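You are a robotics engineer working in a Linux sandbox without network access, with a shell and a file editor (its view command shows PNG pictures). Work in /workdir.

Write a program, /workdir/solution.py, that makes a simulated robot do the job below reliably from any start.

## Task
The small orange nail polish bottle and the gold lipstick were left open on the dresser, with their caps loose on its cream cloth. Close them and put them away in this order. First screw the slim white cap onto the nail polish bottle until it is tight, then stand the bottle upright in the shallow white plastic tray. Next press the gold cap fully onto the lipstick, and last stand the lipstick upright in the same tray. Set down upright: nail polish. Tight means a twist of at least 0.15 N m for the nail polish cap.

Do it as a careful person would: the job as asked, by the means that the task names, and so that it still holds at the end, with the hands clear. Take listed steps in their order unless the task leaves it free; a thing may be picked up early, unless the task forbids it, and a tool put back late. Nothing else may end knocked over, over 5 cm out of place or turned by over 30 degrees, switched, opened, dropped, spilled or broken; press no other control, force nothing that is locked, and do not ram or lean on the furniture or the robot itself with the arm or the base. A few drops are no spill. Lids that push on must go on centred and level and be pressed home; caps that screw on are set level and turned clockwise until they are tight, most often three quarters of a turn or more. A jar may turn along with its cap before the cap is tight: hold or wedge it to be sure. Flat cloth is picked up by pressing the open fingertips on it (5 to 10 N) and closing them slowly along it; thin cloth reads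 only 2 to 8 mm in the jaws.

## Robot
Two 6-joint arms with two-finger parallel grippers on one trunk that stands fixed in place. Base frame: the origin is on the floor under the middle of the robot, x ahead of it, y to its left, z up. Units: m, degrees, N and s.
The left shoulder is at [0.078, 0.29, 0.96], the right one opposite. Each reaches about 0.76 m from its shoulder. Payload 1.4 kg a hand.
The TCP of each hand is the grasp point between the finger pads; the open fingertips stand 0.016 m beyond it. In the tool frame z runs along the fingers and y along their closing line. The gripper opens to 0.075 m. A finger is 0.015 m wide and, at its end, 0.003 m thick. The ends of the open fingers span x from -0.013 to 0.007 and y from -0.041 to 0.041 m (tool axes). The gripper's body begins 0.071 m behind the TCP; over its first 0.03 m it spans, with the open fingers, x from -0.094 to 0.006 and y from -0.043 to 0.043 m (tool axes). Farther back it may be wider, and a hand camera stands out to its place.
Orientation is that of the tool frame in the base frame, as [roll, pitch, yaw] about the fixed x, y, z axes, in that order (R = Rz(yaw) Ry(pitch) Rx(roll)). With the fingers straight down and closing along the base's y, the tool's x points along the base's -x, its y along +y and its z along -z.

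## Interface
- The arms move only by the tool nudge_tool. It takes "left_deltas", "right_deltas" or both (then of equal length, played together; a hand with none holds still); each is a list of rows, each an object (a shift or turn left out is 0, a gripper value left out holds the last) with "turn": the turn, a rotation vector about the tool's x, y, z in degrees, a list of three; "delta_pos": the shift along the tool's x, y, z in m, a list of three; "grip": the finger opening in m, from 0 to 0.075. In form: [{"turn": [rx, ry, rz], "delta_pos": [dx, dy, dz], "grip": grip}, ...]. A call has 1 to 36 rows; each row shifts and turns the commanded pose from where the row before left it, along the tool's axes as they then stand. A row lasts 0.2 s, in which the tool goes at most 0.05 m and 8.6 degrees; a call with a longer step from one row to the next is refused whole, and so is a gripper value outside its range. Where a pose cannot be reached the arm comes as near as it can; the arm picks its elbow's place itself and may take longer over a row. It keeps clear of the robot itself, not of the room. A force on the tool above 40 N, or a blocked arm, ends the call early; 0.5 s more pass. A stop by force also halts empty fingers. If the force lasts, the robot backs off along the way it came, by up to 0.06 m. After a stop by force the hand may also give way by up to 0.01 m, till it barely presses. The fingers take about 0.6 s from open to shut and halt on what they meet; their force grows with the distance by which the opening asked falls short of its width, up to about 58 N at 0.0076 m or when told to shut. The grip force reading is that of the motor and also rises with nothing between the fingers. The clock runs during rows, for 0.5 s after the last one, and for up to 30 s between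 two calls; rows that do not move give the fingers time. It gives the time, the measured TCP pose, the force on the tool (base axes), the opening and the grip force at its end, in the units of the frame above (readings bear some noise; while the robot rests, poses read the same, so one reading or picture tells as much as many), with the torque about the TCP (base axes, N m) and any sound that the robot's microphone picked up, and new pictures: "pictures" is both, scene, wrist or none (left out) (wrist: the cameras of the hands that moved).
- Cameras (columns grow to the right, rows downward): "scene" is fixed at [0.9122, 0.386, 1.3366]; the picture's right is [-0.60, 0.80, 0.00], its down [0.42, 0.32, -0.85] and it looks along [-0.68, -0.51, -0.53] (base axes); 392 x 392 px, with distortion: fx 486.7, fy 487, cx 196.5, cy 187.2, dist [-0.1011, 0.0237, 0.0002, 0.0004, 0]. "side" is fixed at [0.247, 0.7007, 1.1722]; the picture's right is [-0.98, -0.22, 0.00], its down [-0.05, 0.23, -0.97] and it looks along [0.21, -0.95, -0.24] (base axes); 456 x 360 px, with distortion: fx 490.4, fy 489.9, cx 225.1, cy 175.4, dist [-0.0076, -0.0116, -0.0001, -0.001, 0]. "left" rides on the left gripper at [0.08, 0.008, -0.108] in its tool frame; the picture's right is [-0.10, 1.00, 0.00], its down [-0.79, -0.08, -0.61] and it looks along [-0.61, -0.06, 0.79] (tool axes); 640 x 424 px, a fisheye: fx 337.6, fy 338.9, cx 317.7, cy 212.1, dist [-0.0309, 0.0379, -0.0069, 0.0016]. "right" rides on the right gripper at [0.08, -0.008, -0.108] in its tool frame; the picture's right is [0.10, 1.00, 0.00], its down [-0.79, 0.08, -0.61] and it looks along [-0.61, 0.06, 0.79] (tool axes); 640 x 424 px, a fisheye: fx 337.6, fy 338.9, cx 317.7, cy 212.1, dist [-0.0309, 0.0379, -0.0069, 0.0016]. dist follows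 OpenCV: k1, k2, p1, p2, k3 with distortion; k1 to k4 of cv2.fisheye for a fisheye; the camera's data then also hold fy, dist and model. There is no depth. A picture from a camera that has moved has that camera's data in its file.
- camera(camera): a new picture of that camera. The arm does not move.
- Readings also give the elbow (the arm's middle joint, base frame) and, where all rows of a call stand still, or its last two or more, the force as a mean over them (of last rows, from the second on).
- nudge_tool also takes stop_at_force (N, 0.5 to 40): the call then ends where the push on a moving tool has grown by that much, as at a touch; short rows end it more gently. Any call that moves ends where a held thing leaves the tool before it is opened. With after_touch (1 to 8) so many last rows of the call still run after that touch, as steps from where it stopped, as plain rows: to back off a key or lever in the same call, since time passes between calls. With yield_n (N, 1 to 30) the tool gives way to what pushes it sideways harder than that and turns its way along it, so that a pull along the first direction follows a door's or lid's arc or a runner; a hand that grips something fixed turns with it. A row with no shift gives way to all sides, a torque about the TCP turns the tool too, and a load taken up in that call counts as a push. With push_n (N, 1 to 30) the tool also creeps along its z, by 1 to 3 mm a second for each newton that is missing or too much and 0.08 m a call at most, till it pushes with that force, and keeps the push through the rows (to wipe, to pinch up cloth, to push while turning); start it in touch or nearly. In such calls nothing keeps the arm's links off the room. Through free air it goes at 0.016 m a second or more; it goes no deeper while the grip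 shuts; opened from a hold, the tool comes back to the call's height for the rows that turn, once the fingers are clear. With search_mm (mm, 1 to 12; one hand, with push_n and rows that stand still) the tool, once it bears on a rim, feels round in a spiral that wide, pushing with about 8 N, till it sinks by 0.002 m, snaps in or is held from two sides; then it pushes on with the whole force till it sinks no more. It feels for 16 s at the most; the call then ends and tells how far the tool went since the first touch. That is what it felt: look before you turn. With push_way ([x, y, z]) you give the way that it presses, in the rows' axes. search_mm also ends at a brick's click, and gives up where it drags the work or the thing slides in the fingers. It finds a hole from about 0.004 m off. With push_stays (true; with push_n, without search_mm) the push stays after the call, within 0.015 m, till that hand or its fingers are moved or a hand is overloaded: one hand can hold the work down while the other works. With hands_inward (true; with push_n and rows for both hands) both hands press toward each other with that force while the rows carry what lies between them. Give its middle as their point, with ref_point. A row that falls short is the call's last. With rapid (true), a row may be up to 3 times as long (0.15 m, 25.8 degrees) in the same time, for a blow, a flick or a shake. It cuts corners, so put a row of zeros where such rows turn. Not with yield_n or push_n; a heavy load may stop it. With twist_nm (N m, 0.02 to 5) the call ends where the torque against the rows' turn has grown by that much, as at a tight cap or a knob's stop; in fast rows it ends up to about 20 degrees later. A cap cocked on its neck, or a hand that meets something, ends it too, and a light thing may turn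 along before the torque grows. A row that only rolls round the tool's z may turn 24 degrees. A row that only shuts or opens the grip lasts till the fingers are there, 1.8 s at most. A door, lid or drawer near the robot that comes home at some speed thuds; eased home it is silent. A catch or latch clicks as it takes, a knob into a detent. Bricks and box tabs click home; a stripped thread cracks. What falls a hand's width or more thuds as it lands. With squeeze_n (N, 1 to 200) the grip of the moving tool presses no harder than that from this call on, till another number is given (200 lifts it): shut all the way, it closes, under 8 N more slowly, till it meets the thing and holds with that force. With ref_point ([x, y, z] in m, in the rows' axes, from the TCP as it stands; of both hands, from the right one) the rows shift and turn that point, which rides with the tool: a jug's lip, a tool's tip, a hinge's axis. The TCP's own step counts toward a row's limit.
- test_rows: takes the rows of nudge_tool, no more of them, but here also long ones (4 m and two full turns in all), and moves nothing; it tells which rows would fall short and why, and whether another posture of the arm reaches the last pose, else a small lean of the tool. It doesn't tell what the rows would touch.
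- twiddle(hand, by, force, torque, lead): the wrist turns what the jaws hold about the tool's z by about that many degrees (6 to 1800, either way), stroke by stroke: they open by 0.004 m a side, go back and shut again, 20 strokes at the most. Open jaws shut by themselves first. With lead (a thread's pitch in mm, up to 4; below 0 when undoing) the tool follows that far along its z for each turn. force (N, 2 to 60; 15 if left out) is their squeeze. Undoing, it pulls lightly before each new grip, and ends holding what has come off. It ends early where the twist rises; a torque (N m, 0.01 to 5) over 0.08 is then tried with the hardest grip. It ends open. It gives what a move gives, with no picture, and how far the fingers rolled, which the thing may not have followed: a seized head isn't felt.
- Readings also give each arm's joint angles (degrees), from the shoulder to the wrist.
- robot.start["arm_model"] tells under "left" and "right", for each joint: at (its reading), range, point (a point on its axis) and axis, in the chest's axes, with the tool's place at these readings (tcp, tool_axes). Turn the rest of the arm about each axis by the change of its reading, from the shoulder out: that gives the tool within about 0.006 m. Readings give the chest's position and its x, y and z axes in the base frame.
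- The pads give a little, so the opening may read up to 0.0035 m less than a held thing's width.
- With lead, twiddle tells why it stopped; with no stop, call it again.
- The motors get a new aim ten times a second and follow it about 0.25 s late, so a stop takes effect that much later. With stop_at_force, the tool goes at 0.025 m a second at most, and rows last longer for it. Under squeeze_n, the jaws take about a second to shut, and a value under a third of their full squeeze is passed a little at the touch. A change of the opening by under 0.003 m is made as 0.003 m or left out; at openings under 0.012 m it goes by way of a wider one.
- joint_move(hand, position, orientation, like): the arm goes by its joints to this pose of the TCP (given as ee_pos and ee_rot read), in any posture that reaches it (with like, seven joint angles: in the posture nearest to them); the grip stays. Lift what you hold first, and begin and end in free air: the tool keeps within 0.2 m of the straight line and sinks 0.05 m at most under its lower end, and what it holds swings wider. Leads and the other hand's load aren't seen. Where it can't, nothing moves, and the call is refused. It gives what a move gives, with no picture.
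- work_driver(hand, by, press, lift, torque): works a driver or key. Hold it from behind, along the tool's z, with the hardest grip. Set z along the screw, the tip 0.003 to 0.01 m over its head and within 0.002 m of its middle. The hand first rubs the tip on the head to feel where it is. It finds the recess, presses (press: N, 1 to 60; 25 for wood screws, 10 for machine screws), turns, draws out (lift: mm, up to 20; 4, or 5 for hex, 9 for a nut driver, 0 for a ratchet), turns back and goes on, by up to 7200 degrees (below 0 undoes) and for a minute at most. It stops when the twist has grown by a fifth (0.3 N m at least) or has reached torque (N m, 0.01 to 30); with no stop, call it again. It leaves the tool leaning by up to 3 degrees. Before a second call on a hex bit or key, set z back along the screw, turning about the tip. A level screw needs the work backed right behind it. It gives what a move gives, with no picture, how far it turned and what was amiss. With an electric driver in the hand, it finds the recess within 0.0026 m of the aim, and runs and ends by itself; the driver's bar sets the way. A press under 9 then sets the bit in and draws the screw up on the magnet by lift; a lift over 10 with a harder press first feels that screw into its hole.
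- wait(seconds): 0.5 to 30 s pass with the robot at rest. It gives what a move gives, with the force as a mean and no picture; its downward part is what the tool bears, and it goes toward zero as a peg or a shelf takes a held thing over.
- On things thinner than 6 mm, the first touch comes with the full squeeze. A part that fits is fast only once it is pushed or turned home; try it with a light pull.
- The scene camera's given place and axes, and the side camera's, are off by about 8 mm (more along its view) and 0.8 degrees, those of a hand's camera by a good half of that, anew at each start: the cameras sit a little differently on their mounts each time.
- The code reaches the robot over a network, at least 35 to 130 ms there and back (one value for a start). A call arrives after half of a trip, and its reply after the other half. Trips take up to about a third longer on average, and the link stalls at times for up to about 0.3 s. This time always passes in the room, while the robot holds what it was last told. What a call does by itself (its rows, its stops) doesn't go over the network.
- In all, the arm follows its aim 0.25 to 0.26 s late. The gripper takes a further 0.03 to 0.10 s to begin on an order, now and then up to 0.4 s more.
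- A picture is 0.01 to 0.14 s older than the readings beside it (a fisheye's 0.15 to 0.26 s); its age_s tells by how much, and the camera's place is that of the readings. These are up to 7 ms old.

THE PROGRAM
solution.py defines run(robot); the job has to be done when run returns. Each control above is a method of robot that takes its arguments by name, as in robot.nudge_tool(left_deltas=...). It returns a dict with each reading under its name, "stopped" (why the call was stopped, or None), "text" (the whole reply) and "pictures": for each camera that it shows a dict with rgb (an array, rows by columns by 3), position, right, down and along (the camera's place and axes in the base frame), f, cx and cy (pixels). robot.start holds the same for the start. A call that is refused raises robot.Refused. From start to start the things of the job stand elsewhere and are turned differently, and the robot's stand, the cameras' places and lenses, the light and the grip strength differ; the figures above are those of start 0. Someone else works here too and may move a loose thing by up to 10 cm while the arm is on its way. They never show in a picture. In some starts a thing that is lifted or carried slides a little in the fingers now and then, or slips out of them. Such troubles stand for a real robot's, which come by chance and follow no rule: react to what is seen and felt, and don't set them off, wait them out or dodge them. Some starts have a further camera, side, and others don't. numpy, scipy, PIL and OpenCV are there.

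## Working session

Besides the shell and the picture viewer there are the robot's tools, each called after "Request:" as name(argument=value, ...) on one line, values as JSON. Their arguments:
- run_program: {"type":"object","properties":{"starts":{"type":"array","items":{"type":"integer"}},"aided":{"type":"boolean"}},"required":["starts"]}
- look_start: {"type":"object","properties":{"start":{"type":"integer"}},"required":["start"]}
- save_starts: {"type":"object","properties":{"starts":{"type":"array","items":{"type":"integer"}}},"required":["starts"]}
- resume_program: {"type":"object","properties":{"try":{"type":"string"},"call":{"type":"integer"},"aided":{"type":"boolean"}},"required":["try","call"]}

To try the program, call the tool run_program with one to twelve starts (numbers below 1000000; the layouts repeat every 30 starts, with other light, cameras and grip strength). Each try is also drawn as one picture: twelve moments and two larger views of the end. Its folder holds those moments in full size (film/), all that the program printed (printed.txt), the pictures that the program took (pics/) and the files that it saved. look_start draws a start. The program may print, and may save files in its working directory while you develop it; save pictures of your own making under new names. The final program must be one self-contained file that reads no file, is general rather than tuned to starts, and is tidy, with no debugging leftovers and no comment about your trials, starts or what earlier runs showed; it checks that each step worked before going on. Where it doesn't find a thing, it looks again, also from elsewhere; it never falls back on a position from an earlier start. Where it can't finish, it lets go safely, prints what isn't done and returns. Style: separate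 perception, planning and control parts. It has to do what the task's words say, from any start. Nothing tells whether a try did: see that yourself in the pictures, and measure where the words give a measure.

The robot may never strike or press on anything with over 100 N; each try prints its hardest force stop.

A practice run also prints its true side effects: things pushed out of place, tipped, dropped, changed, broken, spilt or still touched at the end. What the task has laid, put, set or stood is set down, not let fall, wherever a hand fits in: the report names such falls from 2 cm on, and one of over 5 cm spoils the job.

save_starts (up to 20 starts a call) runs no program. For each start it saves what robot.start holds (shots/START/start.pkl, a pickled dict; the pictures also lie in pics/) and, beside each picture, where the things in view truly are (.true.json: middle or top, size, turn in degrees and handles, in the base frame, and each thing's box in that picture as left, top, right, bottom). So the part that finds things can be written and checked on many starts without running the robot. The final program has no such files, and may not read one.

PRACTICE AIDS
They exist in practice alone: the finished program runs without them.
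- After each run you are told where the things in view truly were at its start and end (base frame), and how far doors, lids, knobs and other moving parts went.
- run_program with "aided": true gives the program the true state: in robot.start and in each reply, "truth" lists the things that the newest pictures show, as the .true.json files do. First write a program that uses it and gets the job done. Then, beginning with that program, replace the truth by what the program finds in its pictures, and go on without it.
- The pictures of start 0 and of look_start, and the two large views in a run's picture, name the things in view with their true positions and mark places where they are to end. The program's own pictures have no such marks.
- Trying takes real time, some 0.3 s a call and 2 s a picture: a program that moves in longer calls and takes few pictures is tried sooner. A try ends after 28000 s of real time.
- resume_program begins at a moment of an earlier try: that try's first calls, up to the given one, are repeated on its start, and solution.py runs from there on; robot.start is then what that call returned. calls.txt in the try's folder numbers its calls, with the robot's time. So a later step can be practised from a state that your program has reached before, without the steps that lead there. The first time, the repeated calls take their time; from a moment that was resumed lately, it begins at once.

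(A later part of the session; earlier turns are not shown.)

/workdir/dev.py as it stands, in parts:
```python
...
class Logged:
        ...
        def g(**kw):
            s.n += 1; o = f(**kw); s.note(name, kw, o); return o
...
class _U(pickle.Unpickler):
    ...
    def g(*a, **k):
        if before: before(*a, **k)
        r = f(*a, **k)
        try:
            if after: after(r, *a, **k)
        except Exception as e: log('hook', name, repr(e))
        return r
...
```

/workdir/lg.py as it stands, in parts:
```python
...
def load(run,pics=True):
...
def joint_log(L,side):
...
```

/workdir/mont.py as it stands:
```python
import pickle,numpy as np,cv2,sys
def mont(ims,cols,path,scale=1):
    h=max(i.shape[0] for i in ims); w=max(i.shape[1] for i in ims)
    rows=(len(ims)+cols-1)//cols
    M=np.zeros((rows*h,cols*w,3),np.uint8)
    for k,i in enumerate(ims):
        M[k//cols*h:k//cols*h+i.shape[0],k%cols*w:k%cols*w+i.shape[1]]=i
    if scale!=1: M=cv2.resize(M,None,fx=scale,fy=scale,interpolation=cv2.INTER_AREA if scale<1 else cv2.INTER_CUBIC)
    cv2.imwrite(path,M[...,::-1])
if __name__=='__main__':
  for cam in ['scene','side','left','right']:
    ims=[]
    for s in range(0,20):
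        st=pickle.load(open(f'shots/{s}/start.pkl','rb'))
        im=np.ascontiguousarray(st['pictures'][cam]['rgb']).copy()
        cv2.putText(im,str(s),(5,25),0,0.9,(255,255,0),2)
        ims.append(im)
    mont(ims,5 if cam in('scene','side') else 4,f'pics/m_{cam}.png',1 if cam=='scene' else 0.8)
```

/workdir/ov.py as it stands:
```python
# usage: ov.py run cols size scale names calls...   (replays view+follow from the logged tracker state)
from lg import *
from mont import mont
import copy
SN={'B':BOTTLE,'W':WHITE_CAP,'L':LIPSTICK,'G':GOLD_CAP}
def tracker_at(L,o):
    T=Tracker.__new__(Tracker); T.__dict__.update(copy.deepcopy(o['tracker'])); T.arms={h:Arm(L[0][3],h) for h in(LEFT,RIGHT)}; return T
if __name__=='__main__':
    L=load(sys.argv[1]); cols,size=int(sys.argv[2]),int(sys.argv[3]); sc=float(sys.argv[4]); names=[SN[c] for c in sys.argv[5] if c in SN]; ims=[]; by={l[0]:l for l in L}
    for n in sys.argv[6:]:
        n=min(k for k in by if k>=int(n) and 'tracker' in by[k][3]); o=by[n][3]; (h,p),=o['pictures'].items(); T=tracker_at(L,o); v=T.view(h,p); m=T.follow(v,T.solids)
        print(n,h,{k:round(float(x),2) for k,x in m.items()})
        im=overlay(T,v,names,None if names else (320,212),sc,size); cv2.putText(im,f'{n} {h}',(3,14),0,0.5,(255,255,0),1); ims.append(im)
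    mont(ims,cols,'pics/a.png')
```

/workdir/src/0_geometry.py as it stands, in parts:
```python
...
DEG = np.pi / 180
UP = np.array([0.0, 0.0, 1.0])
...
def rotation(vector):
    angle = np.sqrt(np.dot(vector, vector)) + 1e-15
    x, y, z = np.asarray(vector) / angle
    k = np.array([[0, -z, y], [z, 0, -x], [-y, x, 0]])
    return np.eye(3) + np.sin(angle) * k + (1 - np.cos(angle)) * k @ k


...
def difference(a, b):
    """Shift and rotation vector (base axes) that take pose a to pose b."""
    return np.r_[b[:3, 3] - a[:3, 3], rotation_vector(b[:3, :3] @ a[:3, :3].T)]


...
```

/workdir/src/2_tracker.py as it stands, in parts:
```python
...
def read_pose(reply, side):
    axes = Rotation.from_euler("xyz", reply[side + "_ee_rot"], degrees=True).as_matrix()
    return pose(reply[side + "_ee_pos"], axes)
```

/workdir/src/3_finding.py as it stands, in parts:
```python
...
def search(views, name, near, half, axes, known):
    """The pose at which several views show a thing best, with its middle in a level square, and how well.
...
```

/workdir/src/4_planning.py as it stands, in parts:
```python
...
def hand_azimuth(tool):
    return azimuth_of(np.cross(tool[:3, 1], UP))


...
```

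Request:
run_program(starts=[0,1,2,3,7,11,13,22], aided=true)

```text
start 0: the program ran to its end; ended at 157 s after 88 calls; force stops 0; side effects: nail polish/cap tipped; picture: runs/025_start0/film.png
truly, at the start (base frame, m): nail polish middle [0.498, 0.042, 0.824], turned 34.0 degrees; pod tray top [0.376, -0.111, 0.806], turned -146.0 degrees; lipstick middle [0.57, -0.04, 0.835], turned -131.0 degrees; pod tray middle [0.376, -0.111, 0.819], turned -146.0 degrees; music box winding key middle [0.403, -0.202, 0.842], turned to -0.0 degrees (shut 0.0, open 360.0); music box swan middle [0.474, -0.236, 0.915], turned to 0.1 degrees (shut 0.0, open 360.0); music box middle [0.476, -0.238, 0.835], turned -117.0 degrees; nail polish cap middle [0.604, 0.122, 0.818], turned -47.0 degrees; lipstick cap middle [0.672, 0.049, 0.824], turned -47.0 degrees; silk flower basket middle [0.598, -0.247, 0.961], turned -47.0 degrees
truly, at the end (base frame, m): nail polish middle [0.499, 0.042, 0.824], turned 35.0 degrees; pod tray top [0.376, -0.111, 0.806], turned -146.0 degrees; lipstick middle [0.57, -0.04, 0.835], turned -131.0 degrees; pod tray middle [0.376, -0.111, 0.819], turned -146.0 degrees; nail polish cap middle [0.532, 0.0, 0.809], turned 74.0 degrees; music box winding key middle [0.403, -0.202, 0.842], turned to -0.0 degrees (shut 0.0, open 360.0); lipstick cap middle [0.672, 0.049, 0.824], turned -47.0 degrees; music box swan middle [0.474, -0.236, 0.915], turned to 0.1 degrees (shut 0.0, open 360.0); music box middle [0.476, -0.238, 0.835], turned -117.0 degrees; dresser lamp knob middle [0.719, -0.055, 0.82], turned to 0.0 degrees (shut 0.0, open 90.0); lace runner middle [0.742, 0.015, 0.801], turned -47.0 degrees; dresser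 top right drawer middle [0.554, -0.045, 0.623], slid to 0.0 (shut 0.0, open 0.349); china bird middle [0.794, 0.072, 0.835], turned 23.0 degrees; silk flower basket middle [0.598, -0.247, 0.961], turned -47.0 degrees; dresser lamp middle [0.765, -0.104, 1.031], turned -137.0 degrees; gift bag middle [0.843, 0.203, 0.933], turned -59.0 degrees
truly, parts that move: music box winding key turns from 0 (shut) to 360 (open) degrees: -0 at the start, -0 to -0 on the way, -0 at the end; music box swan turns from 0 (shut) to 360 (open) degrees: 0.1 at the start, 0.1 to 0.1 on the way, 0.1 at the end; dresser lamp knob turns from 0 (shut) to 90 (open) degrees: 0 at the start, 0 to 0 on the way, 0 at the end; dresser top right drawer slides from 0 (shut) to 349 (open) mm: 0 at the start, 0 to 0 on the way, 0 at the end; dresser top left drawer slides from 0 (shut) to 349 (open) mm: 0 at the start, 0 to 0 on the way, 0 at the end
Trying to set the white cap on the nail polish: the white cap is not where it was
calls 88 cpu 15

start 1: the program ran to its end; ended at 282 s after 176 calls; force stops 0; side effects: lipstick/cap is still touched; picture: runs/025_start1/film.png
truly, at the start (base frame, m): nail polish middle [0.477, -0.027, 0.824], turned 153.0 degrees; pod tray top [0.383, -0.135, 0.806], turned 42.0 degrees; lipstick middle [0.569, -0.102, 0.835], turned -48.0 degrees; music box winding key middle [0.386, -0.238, 0.842], turned to -0.0 degrees (shut 0.0, open 360.0); music box swan middle [0.456, -0.275, 0.915], turned to 0.1 degrees (shut 0.0, open 360.0); pod tray middle [0.383, -0.135, 0.819], turned 42.0 degrees; music box middle [0.457, -0.276, 0.835], turned -118.0 degrees; silk flower basket middle [0.58, -0.288, 0.961], turned -48.0 degrees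; nail polish cap middle [0.593, 0.081, 0.818], turned -48.0 degrees; lipstick cap middle [0.66, 0.007, 0.824], turned -48.0 degrees
truly, at the end (base frame, m): nail polish middle [0.357, -0.163, 0.828], turned 150.0 degrees; pod tray top [0.383, -0.135, 0.806], turned 42.0 degrees; lipstick middle [0.569, -0.102, 0.835], turned -48.0 degrees; lipstick cap middle [0.568, -0.102, 0.852], turned -49.0 degrees; nail polish cap middle [0.358, -0.163, 0.859], turned 24.0 degrees; pod tray middle [0.383, -0.135, 0.819], turned 42.0 degrees; music box winding key middle [0.386, -0.238, 0.842], turned to -0.0 degrees (shut 0.0, open 360.0); dresser lamp knob middle [0.704, -0.098, 0.82], turned to 0.0 degrees (shut 0.0, open 90.0); music box swan middle [0.456, -0.275, 0.915], turned to 0.1 degrees (shut 0.0, open 360.0); music box middle [0.457, -0.276, 0.835], turned -118.0 degrees; lace runner middle [0.729, -0.029, 0.801], turned -48.0 degrees; dresser top right drawer middle [0.54, -0.085, 0.623], slid to 0.0 (shut 0.0, open 0.349); silk flower basket middle [0.58, -0.288, 0.961], turned -48.0 degrees; china bird middle [0.782, 0.027, 0.835], turned 22.0 degrees; dresser lamp middle [0.749, -0.148, 1.031], turned -138.0 degrees; dresser lamp cord middle [0.885, -0.134, 0.823]
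truly, parts that move: music box winding key turns from 0 (shut) to 360 (open) degrees: -0 at the start, -0 to -0 on the way, -0 at the end; music box swan turns from 0 (shut) to 360 (open) degrees: 0.1 at the start, 0.1 to 0.1 on the way, 0.1 at the end; dresser lamp knob turns from 0 (shut) to 90 (open) degrees: 0 at the start, 0 to 0 on the way, 0 at the end; dresser top right drawer slides from 0 (shut) to 349 (open) mm: 0 at the start, 0 to 0 on the way, 0 at the end; dresser top left drawer slides from 0 (shut) to 349 (open) mm: 0 at the start, 0 to 0 on the way, 0 at the end
Trying to press the gold cap home: the gold cap does not snap on
calls 176 cpu 22

start 2: the program ran to its end; ended at 330 s after 198 calls; force stops 0; side effects: none; picture: runs/025_start2/film.png
truly, at the start (base frame, m): nail polish middle [0.519, 0.122, 0.824], turned -22.0 degrees; pod tray top [0.444, -0.028, 0.806], turned 51.0 degrees; lipstick middle [0.575, 0.016, 0.835], turned 19.0 degrees; music box winding key middle [0.462, -0.13, 0.842], turned to -0.0 degrees (shut 0.0, open 360.0); pod tray middle [0.444, -0.028, 0.819], turned 51.0 degrees; music box swan middle [0.537, -0.155, 0.915], turned to 0.1 degrees (shut 0.0, open 360.0); music box middle [0.538, -0.157, 0.835], turned -109.0 degrees; nail polish cap middle [0.619, 0.217, 0.818], turned -39.0 degrees; lipstick cap middle [0.696, 0.154, 0.824], turned -39.0 degrees
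truly, at the end (base frame, m): nail polish middle [0.42, -0.057, 0.828], turned -45.0 degrees; pod tray top [0.444, -0.027, 0.806], turned 51.0 degrees; lipstick middle [0.468, -0.002, 0.839], turned 11.0 degrees; nail polish cap middle [0.42, -0.057, 0.859], turned 14.0 degrees; lipstick cap middle [0.468, -0.002, 0.855], turned -51.0 degrees; music box winding key middle [0.462, -0.13, 0.842], turned to 0.0 degrees (shut 0.0, open 360.0); pod tray middle [0.444, -0.027, 0.819], turned 51.0 degrees; music box swan middle [0.537, -0.155, 0.915], turned to 0.1 degrees (shut 0.0, open 360.0); music box middle [0.538, -0.157, 0.835], turned -109.0 degrees
truly, parts that move: music box winding key turns from 0 (shut) to 360 (open) degrees: -0 at the start, -0 to -0 on the way, 0 at the end; music box swan turns from 0 (shut) to 360 (open) degrees: 0.1 at the start, 0.1 to 0.1 on the way, 0.1 at the end; dresser lamp knob turns from 0 (shut) to 90 (open) degrees: 0 at the start, 0 to 0 on the way, 0 at the end; dresser top right drawer slides from 0 (shut) to 349 (open) mm: 0 at the start, 0 to 0 on the way, 0 at the end; dresser top left drawer slides from 0 (shut) to 349 (open) mm: 0 at the start, 0 to 0 on the way, 0 at the end
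Done.
calls 198 cpu 27

start 3: the program ran to its end; ended at 415 s after 259 calls; force stops 0; side effects: none; picture: runs/025_start3/film.png
truly, at the start (base frame, m): nail polish middle [0.468, -0.054, 0.824], turned 11.0 degrees; pod tray top [0.378, -0.152, 0.806], turned 39.0 degrees; lipstick middle [0.566, -0.13, 0.835], turned -51.0 degrees; music box winding key middle [0.375, -0.256, 0.842], turned to -0.0 degrees (shut 0.0, open 360.0); music box swan middle [0.443, -0.296, 0.915], turned to 0.1 degrees (shut 0.0, open 360.0); pod tray middle [0.378, -0.152, 0.819], turned 39.0 degrees; music box middle [0.444, -0.298, 0.835], turned -121.0 degrees; silk flower basket middle [0.566, -0.316, 0.961], turned -51.0 degrees; nail polish cap middle [0.599, 0.051, 0.818], turned -51.0 degrees
truly, at the end (base frame, m): nail polish middle [0.345, -0.181, 0.828], turned -4.0 degrees; pod tray top [0.372, -0.148, 0.806], turned 42.0 degrees; lipstick middle [0.4, -0.128, 0.839], turned -63.0 degrees; nail polish cap middle [0.345, -0.181, 0.859], turned 11.0 degrees; lipstick cap middle [0.4, -0.128, 0.855], turned -68.0 degrees; music box winding key middle [0.375, -0.256, 0.842], turned to -0.0 degrees (shut 0.0, open 360.0); music box swan middle [0.443, -0.296, 0.915], turned to 0.1 degrees (shut 0.0, open 360.0); pod tray middle [0.372, -0.148, 0.819], turned 42.0 degrees; music box middle [0.444, -0.298, 0.835], turned -121.0 degrees; silk flower basket middle [0.566, -0.316, 0.961], turned -51.0 degrees
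truly, parts that move: music box winding key turns from 0 (shut) to 360 (open) degrees: -0 at the start, -0 to -0 on the way, -0 at the end; music box swan turns from 0 (shut) to 360 (open) degrees: 0.1 at the start, 0.1 to 0.1 on the way, 0.1 at the end; dresser lamp knob turns from 0 (shut) to 90 (open) degrees: 0 at the start, 0 to 0 on the way, 0 at the end; dresser top right drawer slides from 0 (shut) to 349 (open) mm: 0 at the start, 0 to 0 on the way, 0 at the end; dresser top left drawer slides from 0 (shut) to 349 (open) mm: 0 at the start, 0 to 0 on the way, 0 at the end
Done.
calls 259 cpu 32

start 7: the program ran to its end; ended at 291 s after 181 calls; force stops 0; side effects: lipstick/cap is still touched; picture: runs/025_start7/film.png
truly, at the start (base frame, m): nail polish middle [0.504, 0.094, 0.824], turned -174.0 degrees; pod tray top [0.388, -0.049, 0.806], turned 48.0 degrees; lipstick middle [0.532, 0.001, 0.835], turned 139.0 degrees; music box winding key middle [0.402, -0.151, 0.842], turned to -0.0 degrees (shut 0.0, open 360.0); pod tray middle [0.388, -0.049, 0.819], turned 48.0 degrees; music box swan middle [0.476, -0.18, 0.915], turned to 0.1 degrees (shut 0.0, open 360.0); music box middle [0.477, -0.182, 0.835], turned -112.0 degrees; silk flower basket middle [0.6, -0.18, 0.961], turned -42.0 degrees
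truly, at the end (base frame, m): nail polish middle [0.365, -0.076, 0.828], turned 166.0 degrees; pod tray top [0.388, -0.049, 0.806], turned 48.0 degrees; lipstick middle [0.533, 0.001, 0.835], turned 138.0 degrees; lipstick cap middle [0.566, -0.02, 0.966], turned -47.0 degrees; nail polish cap middle [0.365, -0.076, 0.859], turned 16.0 degrees; pod tray middle [0.388, -0.049, 0.819], turned 48.0 degrees; music box winding key middle [0.402, -0.151, 0.842], turned to -0.0 degrees (shut 0.0, open 360.0); music box swan middle [0.476, -0.18, 0.915], turned to 0.1 degrees (shut 0.0, open 360.0); music box middle [0.477, -0.182, 0.835], turned -112.0 degrees; dresser lamp knob middle [0.704, 0.022, 0.82], turned to 0.0 degrees (shut 0.0, open 90.0); silk flower basket middle [0.6, -0.18, 0.961], turned -42.0 degrees; dresser lamp middle [0.754, -0.023, 1.031], turned -132.0 degrees; lace runner middle [0.721, 0.093, 0.801], turned -42.0 degrees; dresser top right drawer middle [0.539, 0.018, 0.623], slid to 0.0 (shut 0.0, open 0.349); china bird middle [0.767, 0.154, 0.835], turned 28.0 degrees; dresser lamp cord middle [0.887, 0.005, 0.823]
truly, parts that move: music box winding key turns from 0 (shut) to 360 (open) degrees: -0 at the start, -0 to -0 on the way, -0 at the end; music box swan turns from 0 (shut) to 360 (open) degrees: 0.1 at the start, 0.1 to 0.1 on the way, 0.1 at the end; dresser lamp knob turns from 0 (shut) to 90 (open) degrees: 0 at the start, 0 to 0 on the way, 0 at the end; dresser top right drawer slides from 0 (shut) to 349 (open) mm: 0 at the start, 0 to 0 on the way, 0 at the end
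Trying to press the gold cap home: the gold cap does not snap on
calls 181 cpu 25

start 11: the program ran to its end; ended at 347 s after 214 calls; force stops 0; side effects: none; picture: runs/025_start11/film.png
truly, at the start (base frame, m): nail polish middle [0.522, 0.093, 0.824], turned -176.0 degrees; pod tray top [0.393, -0.037, 0.806], turned 48.0 degrees; lipstick middle [0.574, 0.015, 0.835], turned -42.0 degrees; music box winding key middle [0.406, -0.139, 0.842], turned to -0.0 degrees (shut 0.0, open 360.0); pod tray middle [0.393, -0.037, 0.819], turned 48.0 degrees; music box swan middle [0.48, -0.168, 0.915], turned to 0.1 degrees (shut 0.0, open 360.0); music box middle [0.481, -0.17, 0.835], turned -112.0 degrees; nail polish cap middle [0.579, 0.199, 0.818], turned -42.0 degrees; lipstick cap middle [0.653, 0.132, 0.824], turned -42.0 degrees; silk flower basket middle [0.604, -0.169, 0.961], turned -42.0 degrees
truly, at the end (base frame, m): nail polish middle [0.368, -0.066, 0.828], turned 159.0 degrees; pod tray top [0.393, -0.037, 0.806], turned 48.0 degrees; lipstick middle [0.421, -0.016, 0.839], turned -55.0 degrees; nail polish cap middle [0.368, -0.066, 0.859], turned 9.0 degrees; music box winding key middle [0.406, -0.139, 0.842], turned to -0.0 degrees (shut 0.0, open 360.0); lipstick cap middle [0.421, -0.016, 0.855], turned -56.0 degrees; pod tray middle [0.393, -0.037, 0.819], turned 48.0 degrees; music box swan middle [0.48, -0.168, 0.915], turned to 0.1 degrees (shut 0.0, open 360.0); music box middle [0.481, -0.17, 0.835], turned -112.0 degrees; silk flower basket middle [0.604, -0.169, 0.961], turned -42.0 degrees
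truly, parts that move: music box winding key turns from 0 (shut) to 360 (open) degrees: -0 at the start, -0 to -0 on the way, -0 at the end; music box swan turns from 0 (shut) to 360 (open) degrees: 0.1 at the start, 0.1 to 0.1 on the way, 0.1 at the end; dresser lamp knob turns from 0 (shut) to 90 (open) degrees: 0 at the start, 0 to 0 on the way, 0 at the end; dresser top right drawer slides from 0 (shut) to 349 (open) mm: 0 at the start, 0 to 0 on the way, 0 at the end
Done.
calls 214 cpu 33

start 13: the program ran to its end; ended at 326 s after 197 calls; force stops 0; side effects: pod tray was pushed out of place; picture: runs/025_start13/film.png
truly, at the start (base frame, m): nail polish middle [0.459, -0.013, 0.824], turned -129.0 degrees; pod tray top [0.398, -0.118, 0.806], turned 45.0 degrees; lipstick middle [0.582, -0.077, 0.835], turned -45.0 degrees; pod tray middle [0.398, -0.118, 0.819], turned 45.0 degrees; music box winding key middle [0.406, -0.222, 0.842], turned to -0.0 degrees (shut 0.0, open 360.0); music box swan middle [0.478, -0.254, 0.915], turned to 0.1 degrees (shut 0.0, open 360.0); music box middle [0.479, -0.256, 0.835], turned -115.0 degrees; nail polish cap middle [0.597, 0.107, 0.818], turned -45.0 degrees
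truly, at the end (base frame, m): nail polish middle [0.326, -0.177, 0.828], turned -108.0 degrees; pod tray top [0.347, -0.151, 0.806], turned 49.0 degrees; lipstick middle [0.429, -0.096, 0.835], turned -60.0 degrees; lipstick cap middle [0.429, -0.096, 0.851], turned -62.0 degrees; nail polish cap middle [0.326, -0.177, 0.859], turned 52.0 degrees; pod tray middle [0.347, -0.151, 0.819], turned 49.0 degrees; music box winding key middle [0.406, -0.222, 0.842], turned to 0.0 degrees (shut 0.0, open 360.0); music box swan middle [0.478, -0.254, 0.915], turned to 0.1 degrees (shut 0.0, open 360.0); music box middle [0.479, -0.256, 0.835], turned -115.0 degrees; dresser top right drawer middle [0.553, -0.061, 0.623], slid to 0.0 (shut 0.0, open 0.349); dresser lamp knob middle [0.717, -0.066, 0.82], turned to 0.0 degrees (shut 0.0, open 90.0); silk flower basket middle [0.602, -0.262, 0.961], turned -45.0 degrees; lace runner middle [0.738, 0.004, 0.801], turned -45.0 degrees; dresser lamp middle [0.765, -0.114, 1.031], turned -135.0 degrees; china bird middle [0.789, 0.062, 0.835], turned 25.0 degrees
truly, parts that move: music box winding key turns from 0 (shut) to 360 (open) degrees: -0 at the start, -0 to -0 on the way, 0 at the end; music box swan turns from 0 (shut) to 360 (open) degrees: 0.1 at the start, 0.1 to 0.1 on the way, 0.1 at the end; dresser lamp knob turns from 0 (shut) to 90 (open) degrees: 0 at the start, 0 to 0 on the way, 0 at the end; dresser top right drawer slides from 0 (shut) to 349 (open) mm: 0 at the start, 0 to 0 on the way, 0 at the end; dresser top left drawer slides from 0 (shut) to 349 (open) mm: 0 at the start, 0 to 0 on the way, 0 at the end
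Done.
calls 197 cpu 27

start 22: the program ran to its end; ended at 288 s after 176 calls; force stops 0; side effects: lipstick/cap is still touched; picture: runs/025_start22/film.png
truly, at the start (base frame, m): nail polish middle [0.488, 0.12, 0.824], turned -47.0 degrees; pod tray top [0.39, -0.028, 0.806], turned 49.0 degrees; lipstick middle [0.537, 0.031, 0.835], turned 101.0 degrees; music box winding key middle [0.406, -0.131, 0.842], turned to -0.0 degrees (shut 0.0, open 360.0); music box swan middle [0.48, -0.158, 0.915], turned to 0.1 degrees (shut 0.0, open 360.0); pod tray middle [0.39, -0.028, 0.819], turned 49.0 degrees; music box middle [0.482, -0.159, 0.835], turned -111.0 degrees; nail polish cap middle [0.57, 0.213, 0.818], turned -41.0 degrees; lipstick cap middle [0.646, 0.148, 0.824], turned -41.0 degrees; silk flower basket middle [0.605, -0.155, 0.961], turned -41.0 degrees
truly, at the end (base frame, m): nail polish middle [0.369, -0.059, 0.828], turned -61.0 degrees; pod tray top [0.39, -0.028, 0.806], turned 49.0 degrees; lipstick middle [0.536, 0.033, 0.835], turned 102.0 degrees; lipstick cap middle [0.568, 0.015, 0.956], turned -45.0 degrees; nail polish cap middle [0.369, -0.059, 0.859], turned 20.0 degrees; pod tray middle [0.39, -0.028, 0.819], turned 49.0 degrees; music box winding key middle [0.406, -0.131, 0.842], turned to 0.0 degrees (shut 0.0, open 360.0); music box swan middle [0.48, -0.158, 0.915], turned to 0.1 degrees (shut 0.0, open 360.0); music box middle [0.482, -0.159, 0.835], turned -111.0 degrees; dresser lamp knob middle [0.704, 0.049, 0.82], turned to 0.0 degrees (shut 0.0, open 90.0); silk flower basket middle [0.605, -0.155, 0.961], turned -41.0 degrees; dresser lamp middle [0.755, 0.006, 1.031], turned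 -131.0 degrees; lace runner middle [0.719, 0.121, 0.801], turned -41.0 degrees; china bird middle [0.764, 0.183, 0.835], turned 29.0 degrees; dresser top right drawer middle [0.539, 0.042, 0.623], slid to 0.0 (shut 0.0, open 0.349); dresser lamp cord middle [0.888, 0.037, 0.823]
truly, parts that move: music box winding key turns from 0 (shut) to 360 (open) degrees: -0 at the start, -0 to -0 on the way, 0 at the end; music box swan turns from 0 (shut) to 360 (open) degrees: 0.1 at the start, 0.1 to 0.1 on the way, 0.1 at the end; dresser lamp knob turns from 0 (shut) to 90 (open) degrees: 0 at the start, 0 to 0 on the way, 0 at the end; dresser top right drawer slides from 0 (shut) to 349 (open) mm: 0 at the start, 0 to 0 on the way, 0 at the end
Trying to press the gold cap home: the gold cap does not snap on
calls 176 cpu 30
```

```bash
cd /workdir; grep -v '^\[[0-9]*\]    see' runs/025_start0/trace.txt | sed -n '/== cap_bottle/,$p' | cut -c1-150; tail -12 runs/025_start0/trace.txt | cut -c1-200
```

```text
[10] == cap_bottle cpu 6
[10]    plan l take the white cap (595 129 828 az-18 p42) crowd 0.00 [ 3.5  7.2  4.4  6.8  1.4  3.1 14.3  4.6]
[11] l grip t21.4 (475 62 949 az-20 p35)  F[3.8, -3.3, 1.3] w0.038
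[12] l go t24.4 (563 142 880 az-18 p42) err [-0.8  2.6 -0.6] F[-4.5, 1.4, 0.0] w0.038
[15] l settle t27.8 (577 135 850 az-18 p42) err [1.5 0.6 1. ] F[5.0, -2.7, -0.4] w0.038
[17] l settle t30.4 (596 127 827 az-18 p42) err [0.5 0.  0. ] F[-4.6, 1.2, 0.9] w0.038
[19] l settle t32.0 (595 127 827 az-18 p42) err [ 0.1 -0.2  0.6] F[3.2, 0.2, -0.4] w0.038
[20] l grip t33.8 (595 126 827 az-18 p42)  F[-6.0, 2.2, 0.2] w0.0139
[22]    plan l bring the white cap to its place (497 43 895 az-30 p42) crowd 0.00 [ 4.9  8.6  5.7  8.7  3.6 10.7]
[22]    plan r look on (415 -37 883 az45 p48) crowd 0.00 [ 5.5  6.2 13.1  1.9  8.6  2.4  7.3  1.2]
[23] r go t38.5 (416 -39 882 az45 p48) err [ 0.7 -1.  -0.9] F[-0.6, 1.3, 2.0] w0.075
[25] l go t42.4 (495 42 885 az-30 p42) err [-2.  -1.2  0.3] F[0.0, -0.2, 2.2] w0.0139
[27]    gap [-4.46 -3.02 60.01]
[30]    gap [-0.19 -0.88 45.34]
[31] rehearsed W [ 0.  0. 46.] [ 0.    0.33 45.31] trim [0.5 0.5 0.9]
[32] l sink t53.5 (504 41 869 az-30 p40) err [ 2.5 -1.5  4. ] F[0.3, -0.8, 3.5] w0.0139
[32] lowered W [ 3.53  0.79 44.26]
[34]    gap [ 3.45 -0.5  45.74]
[37]    gap [-0.02  2.31 45.93]
[43] rehearsed W [ 0.  0. 46.] [-0.63 -1.01 45.78] trim [ 0.6 -0.9  0.8]
[44] l sink t83.8 (504 40 869 az-31 p41) err [ 2.9 -1.7  6.2] F[0.7, 0.1, 3.4] w0.0138
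[44] lowered W [ 4.72 -0.82 46.02]
[46]    gap [ 3.71 -1.13 45.87]
[49]    gap [-0.53 -2.62 46.21]
[55] rehearsed W [-0.6  0.  46. ] [-1.7   0.52 46.33] trim [ 0.4 -0.8  0.2]
[56] l sink t114.2 (505 41 869 az-31 p42) err [ 4.2 -1.8  7.4] F[0.3, 0.4, 3.6] w0.0138
[56] lowered W [ 4.89  0.24 46.25]
[58]    gap [ 4.33  2.02 46.09]
[61]    gap [ 1.21 -0.13 46.08]
[63] rehearsed W [ 0.6 -0.  46. ] [ 0.72 -0.31 46.07] trim [-0.3 -0.3  0. ]
[64] l sink t129.4 (505 41 869 az-30 p42) err [ 2.8 -1.4  6.3] F[-0.5, 0.2, 3.0] w0.0137
[64] lowered W [ 4.1  -0.23 45.24]
[66]    gap [ 4.21  0.2  45.85]
[69]    gap [-0.9  -0.41 46.29]
[69] rehearsed W [-1.1 -0.  46. ] [-0.9  -0.41 46.29] trim [-0.2  0.2 -0.2]
[70] l sink t137.0 (505 41 870 az-30 p43) err [ 4.6 -2.4  8.4] F[0.3, 0.3, 2.8] w0.0137
[70] lowered W [ 4.09 -0.25 46.82]
[72]    gap [ 2.9  -0.35 46.48]
[75]    gap [ 1.43 -0.59 46.5 ]
[77] rehearsed W [ 1.1  0.  46. ] [ 1.42  0.29 46.6 ] trim [-0.4  0.3 -1.1]
[78] l sink t152.2 (504 41 862 az-31 p41) err [ 0.9 -1.4  1.2] F[0.3, -1.2, 2.4] w0.0137
[78] lowered W [ 2.24 -0.52 38.71]
[80]    gap [ 2.83  0.87 38.13]
[81] l grip t153.8 (504 43 860 az-31 p41)  F[0.1, 0.5, 2.7] w0.0358
[86] == regroup cpu 15
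[77] rehearsed W [ 1.1  0.  46. ] [ 1.42  0.29 46.6 ] trim [-0.4  0.3 -1.1]
[78] l sink t152.2 (504 41 862 az-31 p41) err [ 0.9 -1.4  1.2] F[0.3, -1.2, 2.4] w0.0137
[78] lowered W [ 2.24 -0.52 38.71]
[79]    see l B(0.93) 500 43 820/0 d1,1,-4/0; W(0.24) 503 42 853/0 d-8,7,-1/1
[80]    see r B(0.96) 500 43 820/0 d1,1,-4/0; W(0.02) 503 43 853/0 d-8,8,-1/1
[80]    gap [ 2.83  0.87 38.13]
[81] l grip t153.8 (504 43 860 az-31 p41)  F[0.1, 0.5, 2.7] w0.0358
[83]    see l B(0.95) 499 44 820/0 d0,2,-4/0; L(0.96) 572 -37 831/0 d2,3,-4/0; G(0.98) 672 54 821/0 d-0,5,-3/0; W(-0.16) 499 44 854/0 d-33,44,45/94
[84]    see r B(0.98) 500 44 820/0 d1,2,-4/0; L(0.98) 572 -37 831/0 d2,3,-4/0; G(0.95) 672 54 821/0 d0,5,-3/0; W(0.12) 500 44 854/0 d-32,44,45/94
[85]    see l B(0.95) 500 44 820/0 d1,2,-4/0; L(0.96) 572 -37 831/0 d2,3,-4/0; G(0.99) 672 54 821/0 d0,5,-3/0; W(0.09) 500 44 854/0 d-32,44,45/94
[86]    see r B(0.97) 500 44 820/0 d1,2,-4/0; L(0.98) 573 -37 832/0 d3,3,-3/0; G(0.95) 672 54 821/0 d0,5,-3/0; W(0.18) 500 44 854/0 d-32,44,45/94
[86] == regroup cpu 15
```

```bash
cd /workdir && grep 'see' runs/025_start0/trace.txt | sed -n '12,45p' | sed 's/; L(.*; W/; W/' | cut -c1-110; python3 ov.py 025_start0 6 100 2.1 W 26 27 29 30 33 34 44 46 71 72 79 80 >/dev/null
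```

```text
[16]    see l B(0.91) 497 43 822/0 d-1,1,-2/0; W(0.48) 595 127 817/0 d-9,5,-1/0
[18]    see l B(0.76) 497 43 822/0 d-1,1,-2/0; W(0.52) 595 127 817/0 d-9,5,-1/0
[21]    see l B(0.79) 497 43 821/0 d-1,1,-3/0; W(0.39) 595 126 816/0 d-9,4,-2/0
[24]    see r B(0.69) 499 44 819/0 d1,2,-5/0; W(1.05) 599 126 829/0 d-5,5,-5/0
[26]    see l B(0.93) 499 44 819/0 d1,2,-5/0; W(0.70) 495 43 873/1 d-6,6,-6/0
[27]    see r B(0.98) 499 44 819/0 d1,2,-5/0; W(1.15) 493 44 874/4 d-8,7,-5/0
[29]    see l B(0.93) 499 44 819/0 d1,2,-5/0; W(0.25) 498 43 859/0 d-8,8,-4/4
[30]    see r B(0.97) 499 44 819/0 d1,2,-5/0; W(0.30) 498 43 859/1 d-8,8,-4/4
[33]    see l B(0.92) 499 45 819/0 d1,3,-5/0; W(0.63) 502 42 859/1 d-7,8,-3/2
[34]    see r B(0.97) 500 45 819/0 d2,3,-5/0; W(0.32) 502 42 860/1 d-7,8,-2/2
[36]    see l B(0.94) 499 44 819/0 d1,2,-5/0; W(0.40) 500 46 860/0 d-8,8,-2/4
[37]    see r B(0.95) 499 44 819/0 d1,2,-5/0; W(0.22) 500 46 860/1 d-8,8,-2/4
[45]    see l B(0.93) 499 44 819/1 d1,2,-5/0; W(0.54) 502 41 860/1 d-8,8,-3/2
[46]    see r B(0.97) 499 44 819/1 d1,2,-5/0; W(0.35) 501 41 860/2 d-9,8,-3/2
[48]    see l B(0.94) 499 44 819/0 d1,2,-5/0; W(0.60) 498 42 860/1 d-8,8,-2/3
[49]    see r B(0.95) 500 44 819/0 d2,2,-5/0; W(0.27) 498 42 860/1 d-8,8,-2/3
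[57]    see l B(0.93) 499 43 820/0 d-1,2,-5/4; W(0.37) 504 43 860/1 d-8,7,-3/1
[58]    see r B(0.85) 501 43 820/2 d1,2,-5/4; W(0.55) 505 43 861/1 d-7,7,-2/1
[60]    see l B(0.93) 500 44 820/0 d2,2,-4/0; W(0.49) 501 43 861/0 d-7,8,-1/2
[61]    see r B(0.97) 500 44 820/0 d2,2,-4/0; W(0.34) 501 43 861/0 d-7,8,-1/2
[65]    see l B(0.94) 500 44 820/0 d2,3,-4/0; W(0.43) 503 42 860/1 d-8,8,-2/1
[66]    see r B(0.97) 500 44 820/0 d2,3,-4/0; W(0.37) 503 42 861/1 d-8,8,-1/1
[68]    see l B(0.94) 500 44 820/0 d1,3,-4/0; W(0.52) 499 44 861/1 d-8,8,-1/1
[69]    see r B(0.96) 500 44 820/0 d1,3,-4/0; W(0.32) 499 44 861/1 d-8,8,-1/1
[71]    see l B(0.94) 501 43 820/1 d1,2,-4/3; W(0.43) 503 41 861/1 d-8,7,-2/1
[72]    see r B(0.89) 502 43 820/2 d2,2,-4/3; W(0.39) 503 42 862/1 d-8,8,-1/1
[74]    see l B(0.93) 501 44 820/0 d2,3,-4/0; W(0.52) 502 42 862/0 d-7,8,-0/1
[75]    see r B(0.96) 501 44 820/0 d2,3,-4/0; W(0.38) 502 42 861/1 d-7,8,-1/1
[79]    see l B(0.93) 500 43 820/0 d1,1,-4/0; W(0.24) 503 42 853/0 d-8,7,-1/1
[80]    see r B(0.96) 500 43 820/0 d1,1,-4/0; W(0.02) 503 43 853/0 d-8,8,-1/1
[83]    see l B(0.95) 499 44 820/0 d0,2,-4/0; W(-0.16) 499 44 854/0 d-33,44,45/94
[84]    see r B(0.98) 500 44 820/0 d1,2,-4/0; W(0.12) 500 44 854/0 d-32,44,45/94
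[85]    see l B(0.95) 500 44 820/0 d1,2,-4/0; W(0.09) 500 44 854/0 d-32,44,45/94
[86]    see r B(0.97) 500 44 820/0 d1,2,-4/0; W(0.18) 500 44 854/0 d-32,44,45/94
```

View /workdir/pics/a.png

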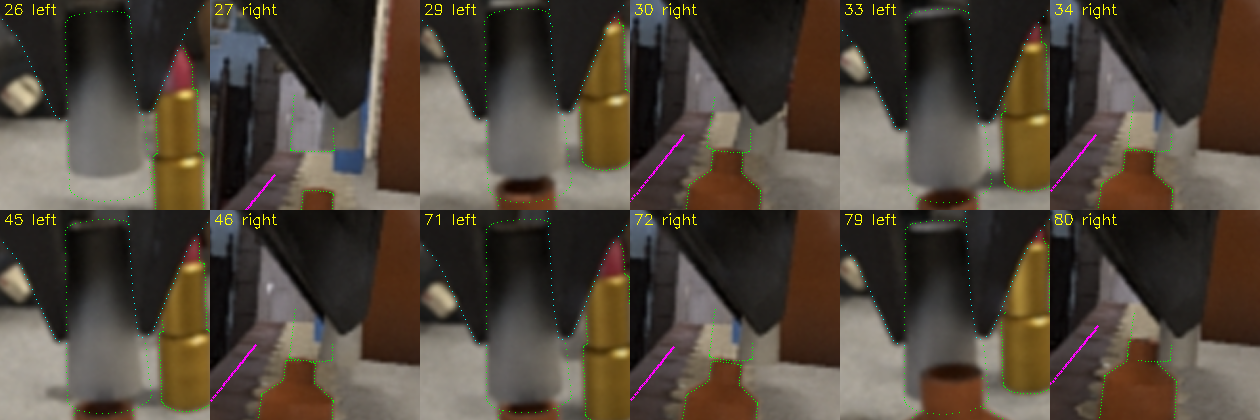

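```bash
cd /workdir && for s in 0 1 2 3 7 11 13 22; do echo "-- $s"; sed -n '1,/rehearsed/p' runs/025_start$s/trace.txt | grep -E 'see.*W\(|search W' | python3 -c "
import sys,re
o=[]
for l in sys.stdin:
    n=l.split()[0]
    if 'search' in l: o.append(n+'S'+l.split()[4]); continue
    w=re.search(r'W\((.*?)\)[^d]*d?([-\d,]*)',l); g=re.search(r'G\(.*?\) [^d]*d([-\d,]*)',l)
    o.append(n+l.split()[2]+w[1]+':'+w[2]+('(G'+g[1]+')' if g and l.split()[2]=='r' else ''))
print(' '.join(o))"; done; python3 ov.py 025_start0 7 70 2.6 W 6 8 10 13 16 18 24
```

```text
-- 0
[2]S0.95 [4]S0.87 [4]l0.77:-1,2,-4 [6]l1.16:-3,2,-1 [8]l0.26:-3,3,-2 [8]S0.80 [8]l0.41:-9,7,-3 [10]r0.86:-9,7,-0(G-1,3,-0) [13]l0.63:-9,6,-2 [16]l0.48:-9,5,-1 [18]l0.52:-9,5,-1 [21]l0.39:-9,4,-2 [24]r1.05:-5,5,-5(G0,4,-4) [26]l0.70:-6,6,-6 [27]r1.15:-8,7,-5 [29]l0.25:-8,8,-4 [30]r0.30:-8,8,-4
-- 1
[2]S1.12 [4]S1.09 [4]l1.12:-3,2,-9 [6]l1.26:-4,3,-7 [8]l1.29:-4,4,-7 [10]r1.04:-3,5,-5(G-3,5,-5) [13]l1.01:-3,5,-4 [16]l0.88:-3,5,-4 [19]l0.91:-3,4,-5 [24]l0.86:-3,5,-5 [27]r1.10:-2,4,-5(G-3,4,-5) [29]l0.72:-3,3,-5 [30]r0.91:-4,3,-5 [32]l0.85:-4,3,-4 [33]r0.76:-4,3,-4
-- 2
[2]S1.14 [4]S1.10 [4]l1.13:-6,2,-11 [6]l-: [8]l1.22:-10,3,-8 [10]r1.08:-7,5,-5(G-6,6,-5) [13]l1.18:-7,5,-6 [16]l0.73:-7,4,-5 [19]l0.76:-7,4,-5 [24]l0.64:-6,5,-5 [27]r1.12:-7,6,-6(G-6,6,-6) [29]l0.87:-4,4,-6 [30]r0.56:-5,4,-6 [32]l0.63:-6,4,-5 [33]r1.09:-5,4,-5
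-- 3
[2]S1.12 [4]S1.11 [4]l1.23:1,-4,-16 [6]l1.25:-2,-4,-12 [8]l1.24:-3,-3,-11 [10]r0.98:-5,-3,-5(G-5,-3,-5) [13]l1.08:-5,-3,-4 [16]l0.73:-5,-3,-5 [19]l0.87:-5,-3,-4 [24]l0.92:-6,-3,-5 [27]r0.76:-6,-3,-3(G-7,-3,-3) [29]l0.81:-9,-3,-3 [30]r0.81:-10,-3,-3 [32]l0.60:-10,-3,-3 [33]r0.76:-10,-3,-3
-- 7
[2]S1.14 [4]S1.08 [4]l1.17:-2,-4,-5 [6]l-: [8]l1.27:-2,-3,-4 [10]l0.93:-2,-4,-4 [12]r1.04:0,-3,-5(G1,-2,-5) [15]l0.84:0,-3,-5 [18]l0.77:0,-3,-5 [21]l0.93:1,-3,-5 [23]l0.83:1,-3,-5 [26]r-:(G1,-3,-5) [28]l0.63:2,-4,-5 [29]r0.92:1,-4,-5 [31]l0.54:0,-3,-4 [32]r0.89:0,-3,-4
-- 11
[2]S1.15 [4]S1.13 [4]l1.25:3,1,-2 [6]l-: [8]l1.27:2,3,0 [10]l1.07:1,2,1 [12]r1.13:3,1,0(G3,2,0) [15]l1.25:4,1,-2 [18]l0.86:4,1,-3 [20]l0.82:4,1,-3 [22]l0.96:4,1,-4 [25]r1.22:4,2,-4(G5,2,-4) [27]l0.70:4,1,-4 [28]r1.30:4,1,-4 [30]l0.74:4,1,-4 [31]r0.99:4,1,-4
-- 13
[2]S1.01 [4]S0.89 [4]l0.90:2,3,-5 [6]l1.06:4,3,-4 [8]l1.02:4,4,-4 [10]r0.97:7,5,-4(G7,5,-4) [13]l0.86:7,5,-3 [16]l0.60:7,5,-4 [19]l0.71:7,5,-5 [24]l0.45:6,4,-4 [27]r-:(G8,7,-7) [29]l0.62:8,2,-7 [30]r0.72:8,3,-7 [32]l0.47:8,3,-6 [33]r0.75:8,3,-6
-- 22
[2]S1.12 [4]S1.10 [4]l1.26:1,-3,-4 [6]l-: [8]l1.27:-2,-2,0 [10]l1.01:-3,-2,-0 [12]l1.26:-3,-2,-1 [14]r1.09:-5,-2,1(G-5,-3,1) [17]l1.01:-5,-2,-2 [19]l0.85:-4,-2,-2 [21]l0.85:-4,-3,-2 [23]l1.03:-4,-3,-3 [26]r0.96:-4,-3,-2(G-5,-4,-1) [28]l0.65:-4,-3,-3 [29]r0.97:-6,-2,-2 [31]l0.65:-6,-2,-1 [32]r1.14:-6,-2,-1
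6 left {'nail polish bottle': 0.95, 'lipstick': 0.93, 'gold cap': 0.99, 'white cap': 1.16}
8 left {'nail polish bottle': 0.94, 'lipstick': 0.93, 'gold cap': 0.99, 'white cap': 0.26}
10 right {'nail polish bottle': 0.96, 'lipstick': 0.94, 'gold cap': 0.99, 'white cap': 0.86}
13 left {'nail polish bottle': 0.91, 'lipstick': 0.88, 'gold cap': 0.91, 'white cap': 0.63}
16 left {'nail polish bottle': 0.91, 'lipstick': 0.83, 'gold cap': 0.97, 'white cap': 0.48}
18 left {'nail polish bottle': 0.76, 'lipstick': 0.73, 'white cap': 0.52}
24 right {'nail polish bottle': 0.69, 'lipstick': 0.84, 'gold cap': 0.94, 'white cap': 1.05}
```

View /workdir/pics/a.png

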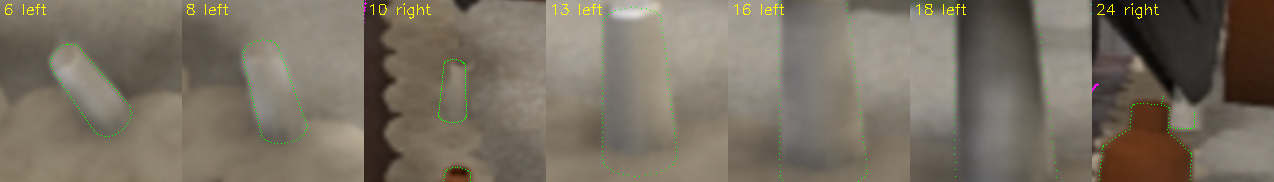

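```bash
cd /workdir && for s in 1 7 22 2 3 11 13; do echo "-- $s"; sed -n '/== cap_lipstick/,/== stow_lip/p' runs/025_start$s/trace.txt | grep -E 'plan l bring|lowered|press|!!|l sink' | sed 's/crowd.*//; s/ t[0-9.]* / /; s/ w0.*//' | cut -c1-130; done
```

```text
-- 1
[144]    plan l bring the gold cap to its place (568 -98 921 az-38 p48) 
[156] l sink (566 -98 886 az-38 p48) err [-0.2 -1.3  0.6] F[0.1, 0.3, 1.8]
[156] lowered G [ 0.17 -0.88 54.73]
[161] l sink (566 -97 874 az-38 p47) err [-0.9 -1.4 -0.4] F[-2.2, 1.7, 0.4]
[161] lowered G [-0.79 -0.93 43.53]
[164] l sink (567 -98 859 az-38 p48) err [ 0.2 -2.   1.5] F[1.2, -1.2, 1.9]
[164] lowered G [ 0.98 -0.31 27.54]
[166] == press cpu 21
[174] press False Fz [15.8, 17.5, 20.6, 0.8]
-- 7
[152]    plan l bring the gold cap to its place (535 -4 923 az-33 p48) 
[161] l sink (535 -3 890 az-33 p48) err [0.2 0.2 0.6] F[-1.3, 0.2, 2.3]
[161] lowered G [ 0.12  0.16 56.97]
[165] l sink (535 -4 877 az-33 p47) err [-0.  -0.4  0.4] F[-0.4, 0.1, 1.5]
[165] lowered G [ 0.53  0.14 44.2 ]
[168] l sink (535 -4 861 az-32 p48) err [ 0.1 -1.   2.6] F[0.0, 0.2, 2.5]
[168] lowered G [ 1.09 -0.48 27.77]
[170] == press cpu 25
[179] press False Fz [7.0, 6.7, 7.3, -0.4]
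-- 22
[144]    plan l bring the gold cap to its place (532 29 923 az-30 p47) 
[156] l sink (531 28 889 az-30 p48) err [-1.  -4.1  1.1] F[0.1, -0.1, 1.0]
[156] lowered G [-0.15 -0.86 56.11]
[161] l sink (532 29 878 az-30 p48) err [-0.7 -4.6  1.9] F[0.3, -0.1, 2.1]
[161] lowered G [ 0.21  0.3  45.22]
[164] l sink (533 29 860 az-30 p48) err [ 0.8 -4.9  3.7] F[0.2, 0.1, 2.4]
[164] lowered G [ 1.85  0.84 27.72]
[166] == press cpu 30
[174] press False Fz [7.4, 6.2, 6.2, -1.3]
-- 2
[158]    plan l bring the gold cap to its place (575 25 922 az-28 p49) 
[168] l sink (575 25 889 az-28 p48) err [0.5 0.2 1.6] F[-0.1, -0.1, 2.4]
[168] lowered G [ 0.09 -0.75 57.21]
[173] l sink (574 25 875 az-28 p47) err [ 0.7 -0.1  1.4] F[0.5, -0.9, 2.0]
[173] lowered G [-0.35 -0.59 44.13]
[176] l sink (575 24 859 az-28 p47) err [ 1.1 -0.5  2.8] F[-0.8, 0.5, 2.9]
[176] lowered G [ 0.01 -0.31 27.31]
[178] == press cpu 24
[185] !! snap None
[186] press True Fz [14.6, 17.9, 19.4, -0.5]
-- 3
[151]    plan l bring the gold cap to its place (553 -131 919 az-41 p53) 
[165] l sink (552 -131 885 az-41 p53) err [-0.8 -1.4  0.4] F[0.4, -0.5, 1.8]
[165] lowered G [ 0.   -0.49 55.97]
[172] l sink (555 -133 880 az-41 p53) err [ 0.9 -4.1  4.5] F[1.1, -2.0, 2.0]
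[172] lowered G [ 3.19  0.02 51.29]
[181] l sink (557 -132 880 az-41 p52) err [ 1.1 -3.8  6.7] F[0.2, -0.6, 2.2]
[181] lowered G [ 3.1   0.86 51.24]
[193] l sink (556 -133 880 az-41 p52) err [ 1.9 -2.6  5.9] F[3.7, -2.7, 2.9]
[193] lowered G [ 2.52  0.33 51.35]
[202] l sink (557 -136 880 az-41 p52) err [ 3.  -2.8  5.6] F[0.4, 0.0, 1.5]
[202] lowered G [ 5.2  -0.55 51.07]
[214] l sink (558 -136 880 az-41 p52) err [ 5.2 -6.   5.7] F[4.3, -3.7, 2.9]
[214] lowered G [ 5.82 -0.25 51.11]
[226] l sink (560 -137 881 az-41 p52) err [ 6.4 -7.5  8.2] F[6.4, -6.3, 3.7]
[226] lowered G [ 7.86  0.51 52.49]
[238] l sink (556 -133 875 az-41 p50) err [-2.  -2.8  1.9] F[1.1, 0.1, 1.5]
[238] lowered G [-0.42  0.67 46.75]
[241] l sink (557 -134 856 az-41 p50) err [-1.4 -3.7  4.2] F[-2.1, 1.0, 1.1]
[241] lowered G [ 0.97  0.3  27.93]
[243] == press cpu 29
[247] !! snap None
[248] press True Fz [6.1, 10.0, 11.6, 1.2]
-- 11
[174]    plan l bring the gold cap to its place (580 17 921 az-29 p52) 
[186] l sink (580 17 889 az-29 p53) err [ 2.2 -0.7  2.1] F[-1.1, -0.3, 2.3]
[186] lowered G [ 1.55 -0.43 58.9 ]
[191] l sink (580 17 875 az-29 p52) err [ 1.8 -0.3  2.1] F[0.8, -0.5, 1.7]
[191] lowered G [ 0.34 -0.16 45.06]
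[194] l sink (580 17 858 az-29 p53) err [ 2.4 -0.9  4.6] F[-0.6, 0.2, 1.9]
[194] lowered G [ 0.96 -0.32 28.18]
[196] == press cpu 29
[202] !! snap None
[203] press True Fz [13.3, 14.4, 18.5, -0.8]
-- 13
[137]    plan l bring the gold cap to its place (595 -69 921 az-35 p48) 
[152] l sink (596 -67 893 az-35 p48) err [1.2 0.7 4.6] F[0.6, -0.2, 1.0]
[152] lowered G [ 1.19  1.16 62.51]
[157] l sink (598 -71 881 az-35 p49) err [ 5.7 -2.7  5.8] F[5.0, -2.5, 2.5]
[157] lowered G [ 5.52 -0.97 50.8 ]
[164] l sink (597 -70 880 az-34 p48) err [ 4.2 -1.2  7.5] F[2.4, 0.5, 2.5]
[164] lowered G [ 2.68  0.22 50.36]
[175] l sink (595 -69 872 az-34 p47) err [ 0.5  0.5 -0.2] F[1.1, -0.7, 2.0]
[175] lowered G [-1.05 -0.19 41.81]
[178] l sink (595 -69 858 az-34 p47) err [0.5 0.4 2.3] F[-1.2, 1.5, 1.5]
[178] lowered G [-0.74 -0.19 28.08]
[180] == press cpu 23
[185] !! snap None
[186] press True Fz [9.5, 13.2, 14.3, -0.1]
```

```bash
cd /workdir && cat > pr.py <<'EOF'
# usage: pr.py run side first last : per-call pose/force
from lg import *
L=load(sys.argv[1],False); h=sys.argv[2]; a,b=int(sys.argv[3]),int(sys.argv[4]); J={e['n']:e for e in joint_log(L,h)}; p0=None
for n,name,kw,o in L:
    if a<=n<=b:
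        p=read_pose(o,h); p0=p if p0 is None else p0; Rz=rotation(-UP*hand_azimuth(p0)); d=difference(p0,p)
        s=f"{n} {name[:3]} d{(Rz@d[:3]*1e3).round(1)} r{(Rz@d[3:]/DEG).round(1)} F{(Rz@o[h+'_ft_force']).round(1)} w{o[h+'_width']} g{o[h+'_grip_force']} {o.get('heard') or ''}"
        if n in J: s+=f" lead{((J[n]['aims'][-1]-J[n]['q'])/DEG).round(1)}"
        for t in o.get('truth') or []:
            if name=='camera' and t['name'] in sys.argv[5:] and 'centre' in t: s+=f" {t['centre']}/{t['tilt']}"
        print(s)
EOF
python3 pr.py 025_start7 left 170 180 lipstick 'lipstick cap'; python3 pr.py 025_start22 left 166 174 lipstick 'lipstick cap'; python3 pr.py 025_start1 left 166 175 lipstick 'lipstick cap';  python3 pr.py 025_start2 left 178 186 lipstick 'lipstick cap'
```

```text
Traceback (most recent call last):
  File "/workdir/pr.py", line 6, in <module>
    p=read_pose(o,h); p0=p if p0 is None else p0; Rz=rotation(-UP*hand_azimuth(p0)); d=difference(p0,p)
  File "<string>", line 712, in read_pose
KeyError: 'left_ee_rot'
Traceback (most recent call last):
  File "/workdir/pr.py", line 6, in <module>
    p=read_pose(o,h); p0=p if p0 is None else p0; Rz=rotation(-UP*hand_azimuth(p0)); d=difference(p0,p)
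  File "<string>", line 712, in read_pose
KeyError: 'left_ee_rot'
Traceback (most recent call last):
  File "/workdir/pr.py", line 6, in <module>
    p=read_pose(o,h); p0=p if p0 is None else p0; Rz=rotation(-UP*hand_azimuth(p0)); d=difference(p0,p)
  File "<string>", line 712, in read_pose
KeyError: 'left_ee_rot'
Traceback (most recent call last):
  File "/workdir/pr.py", line 6, in <module>
    p=read_pose(o,h); p0=p if p0 is None else p0; Rz=rotation(-UP*hand_azimuth(p0)); d=difference(p0,p)
  File "<string>", line 712, in read_pose
KeyError: 'left_ee_rot'
```

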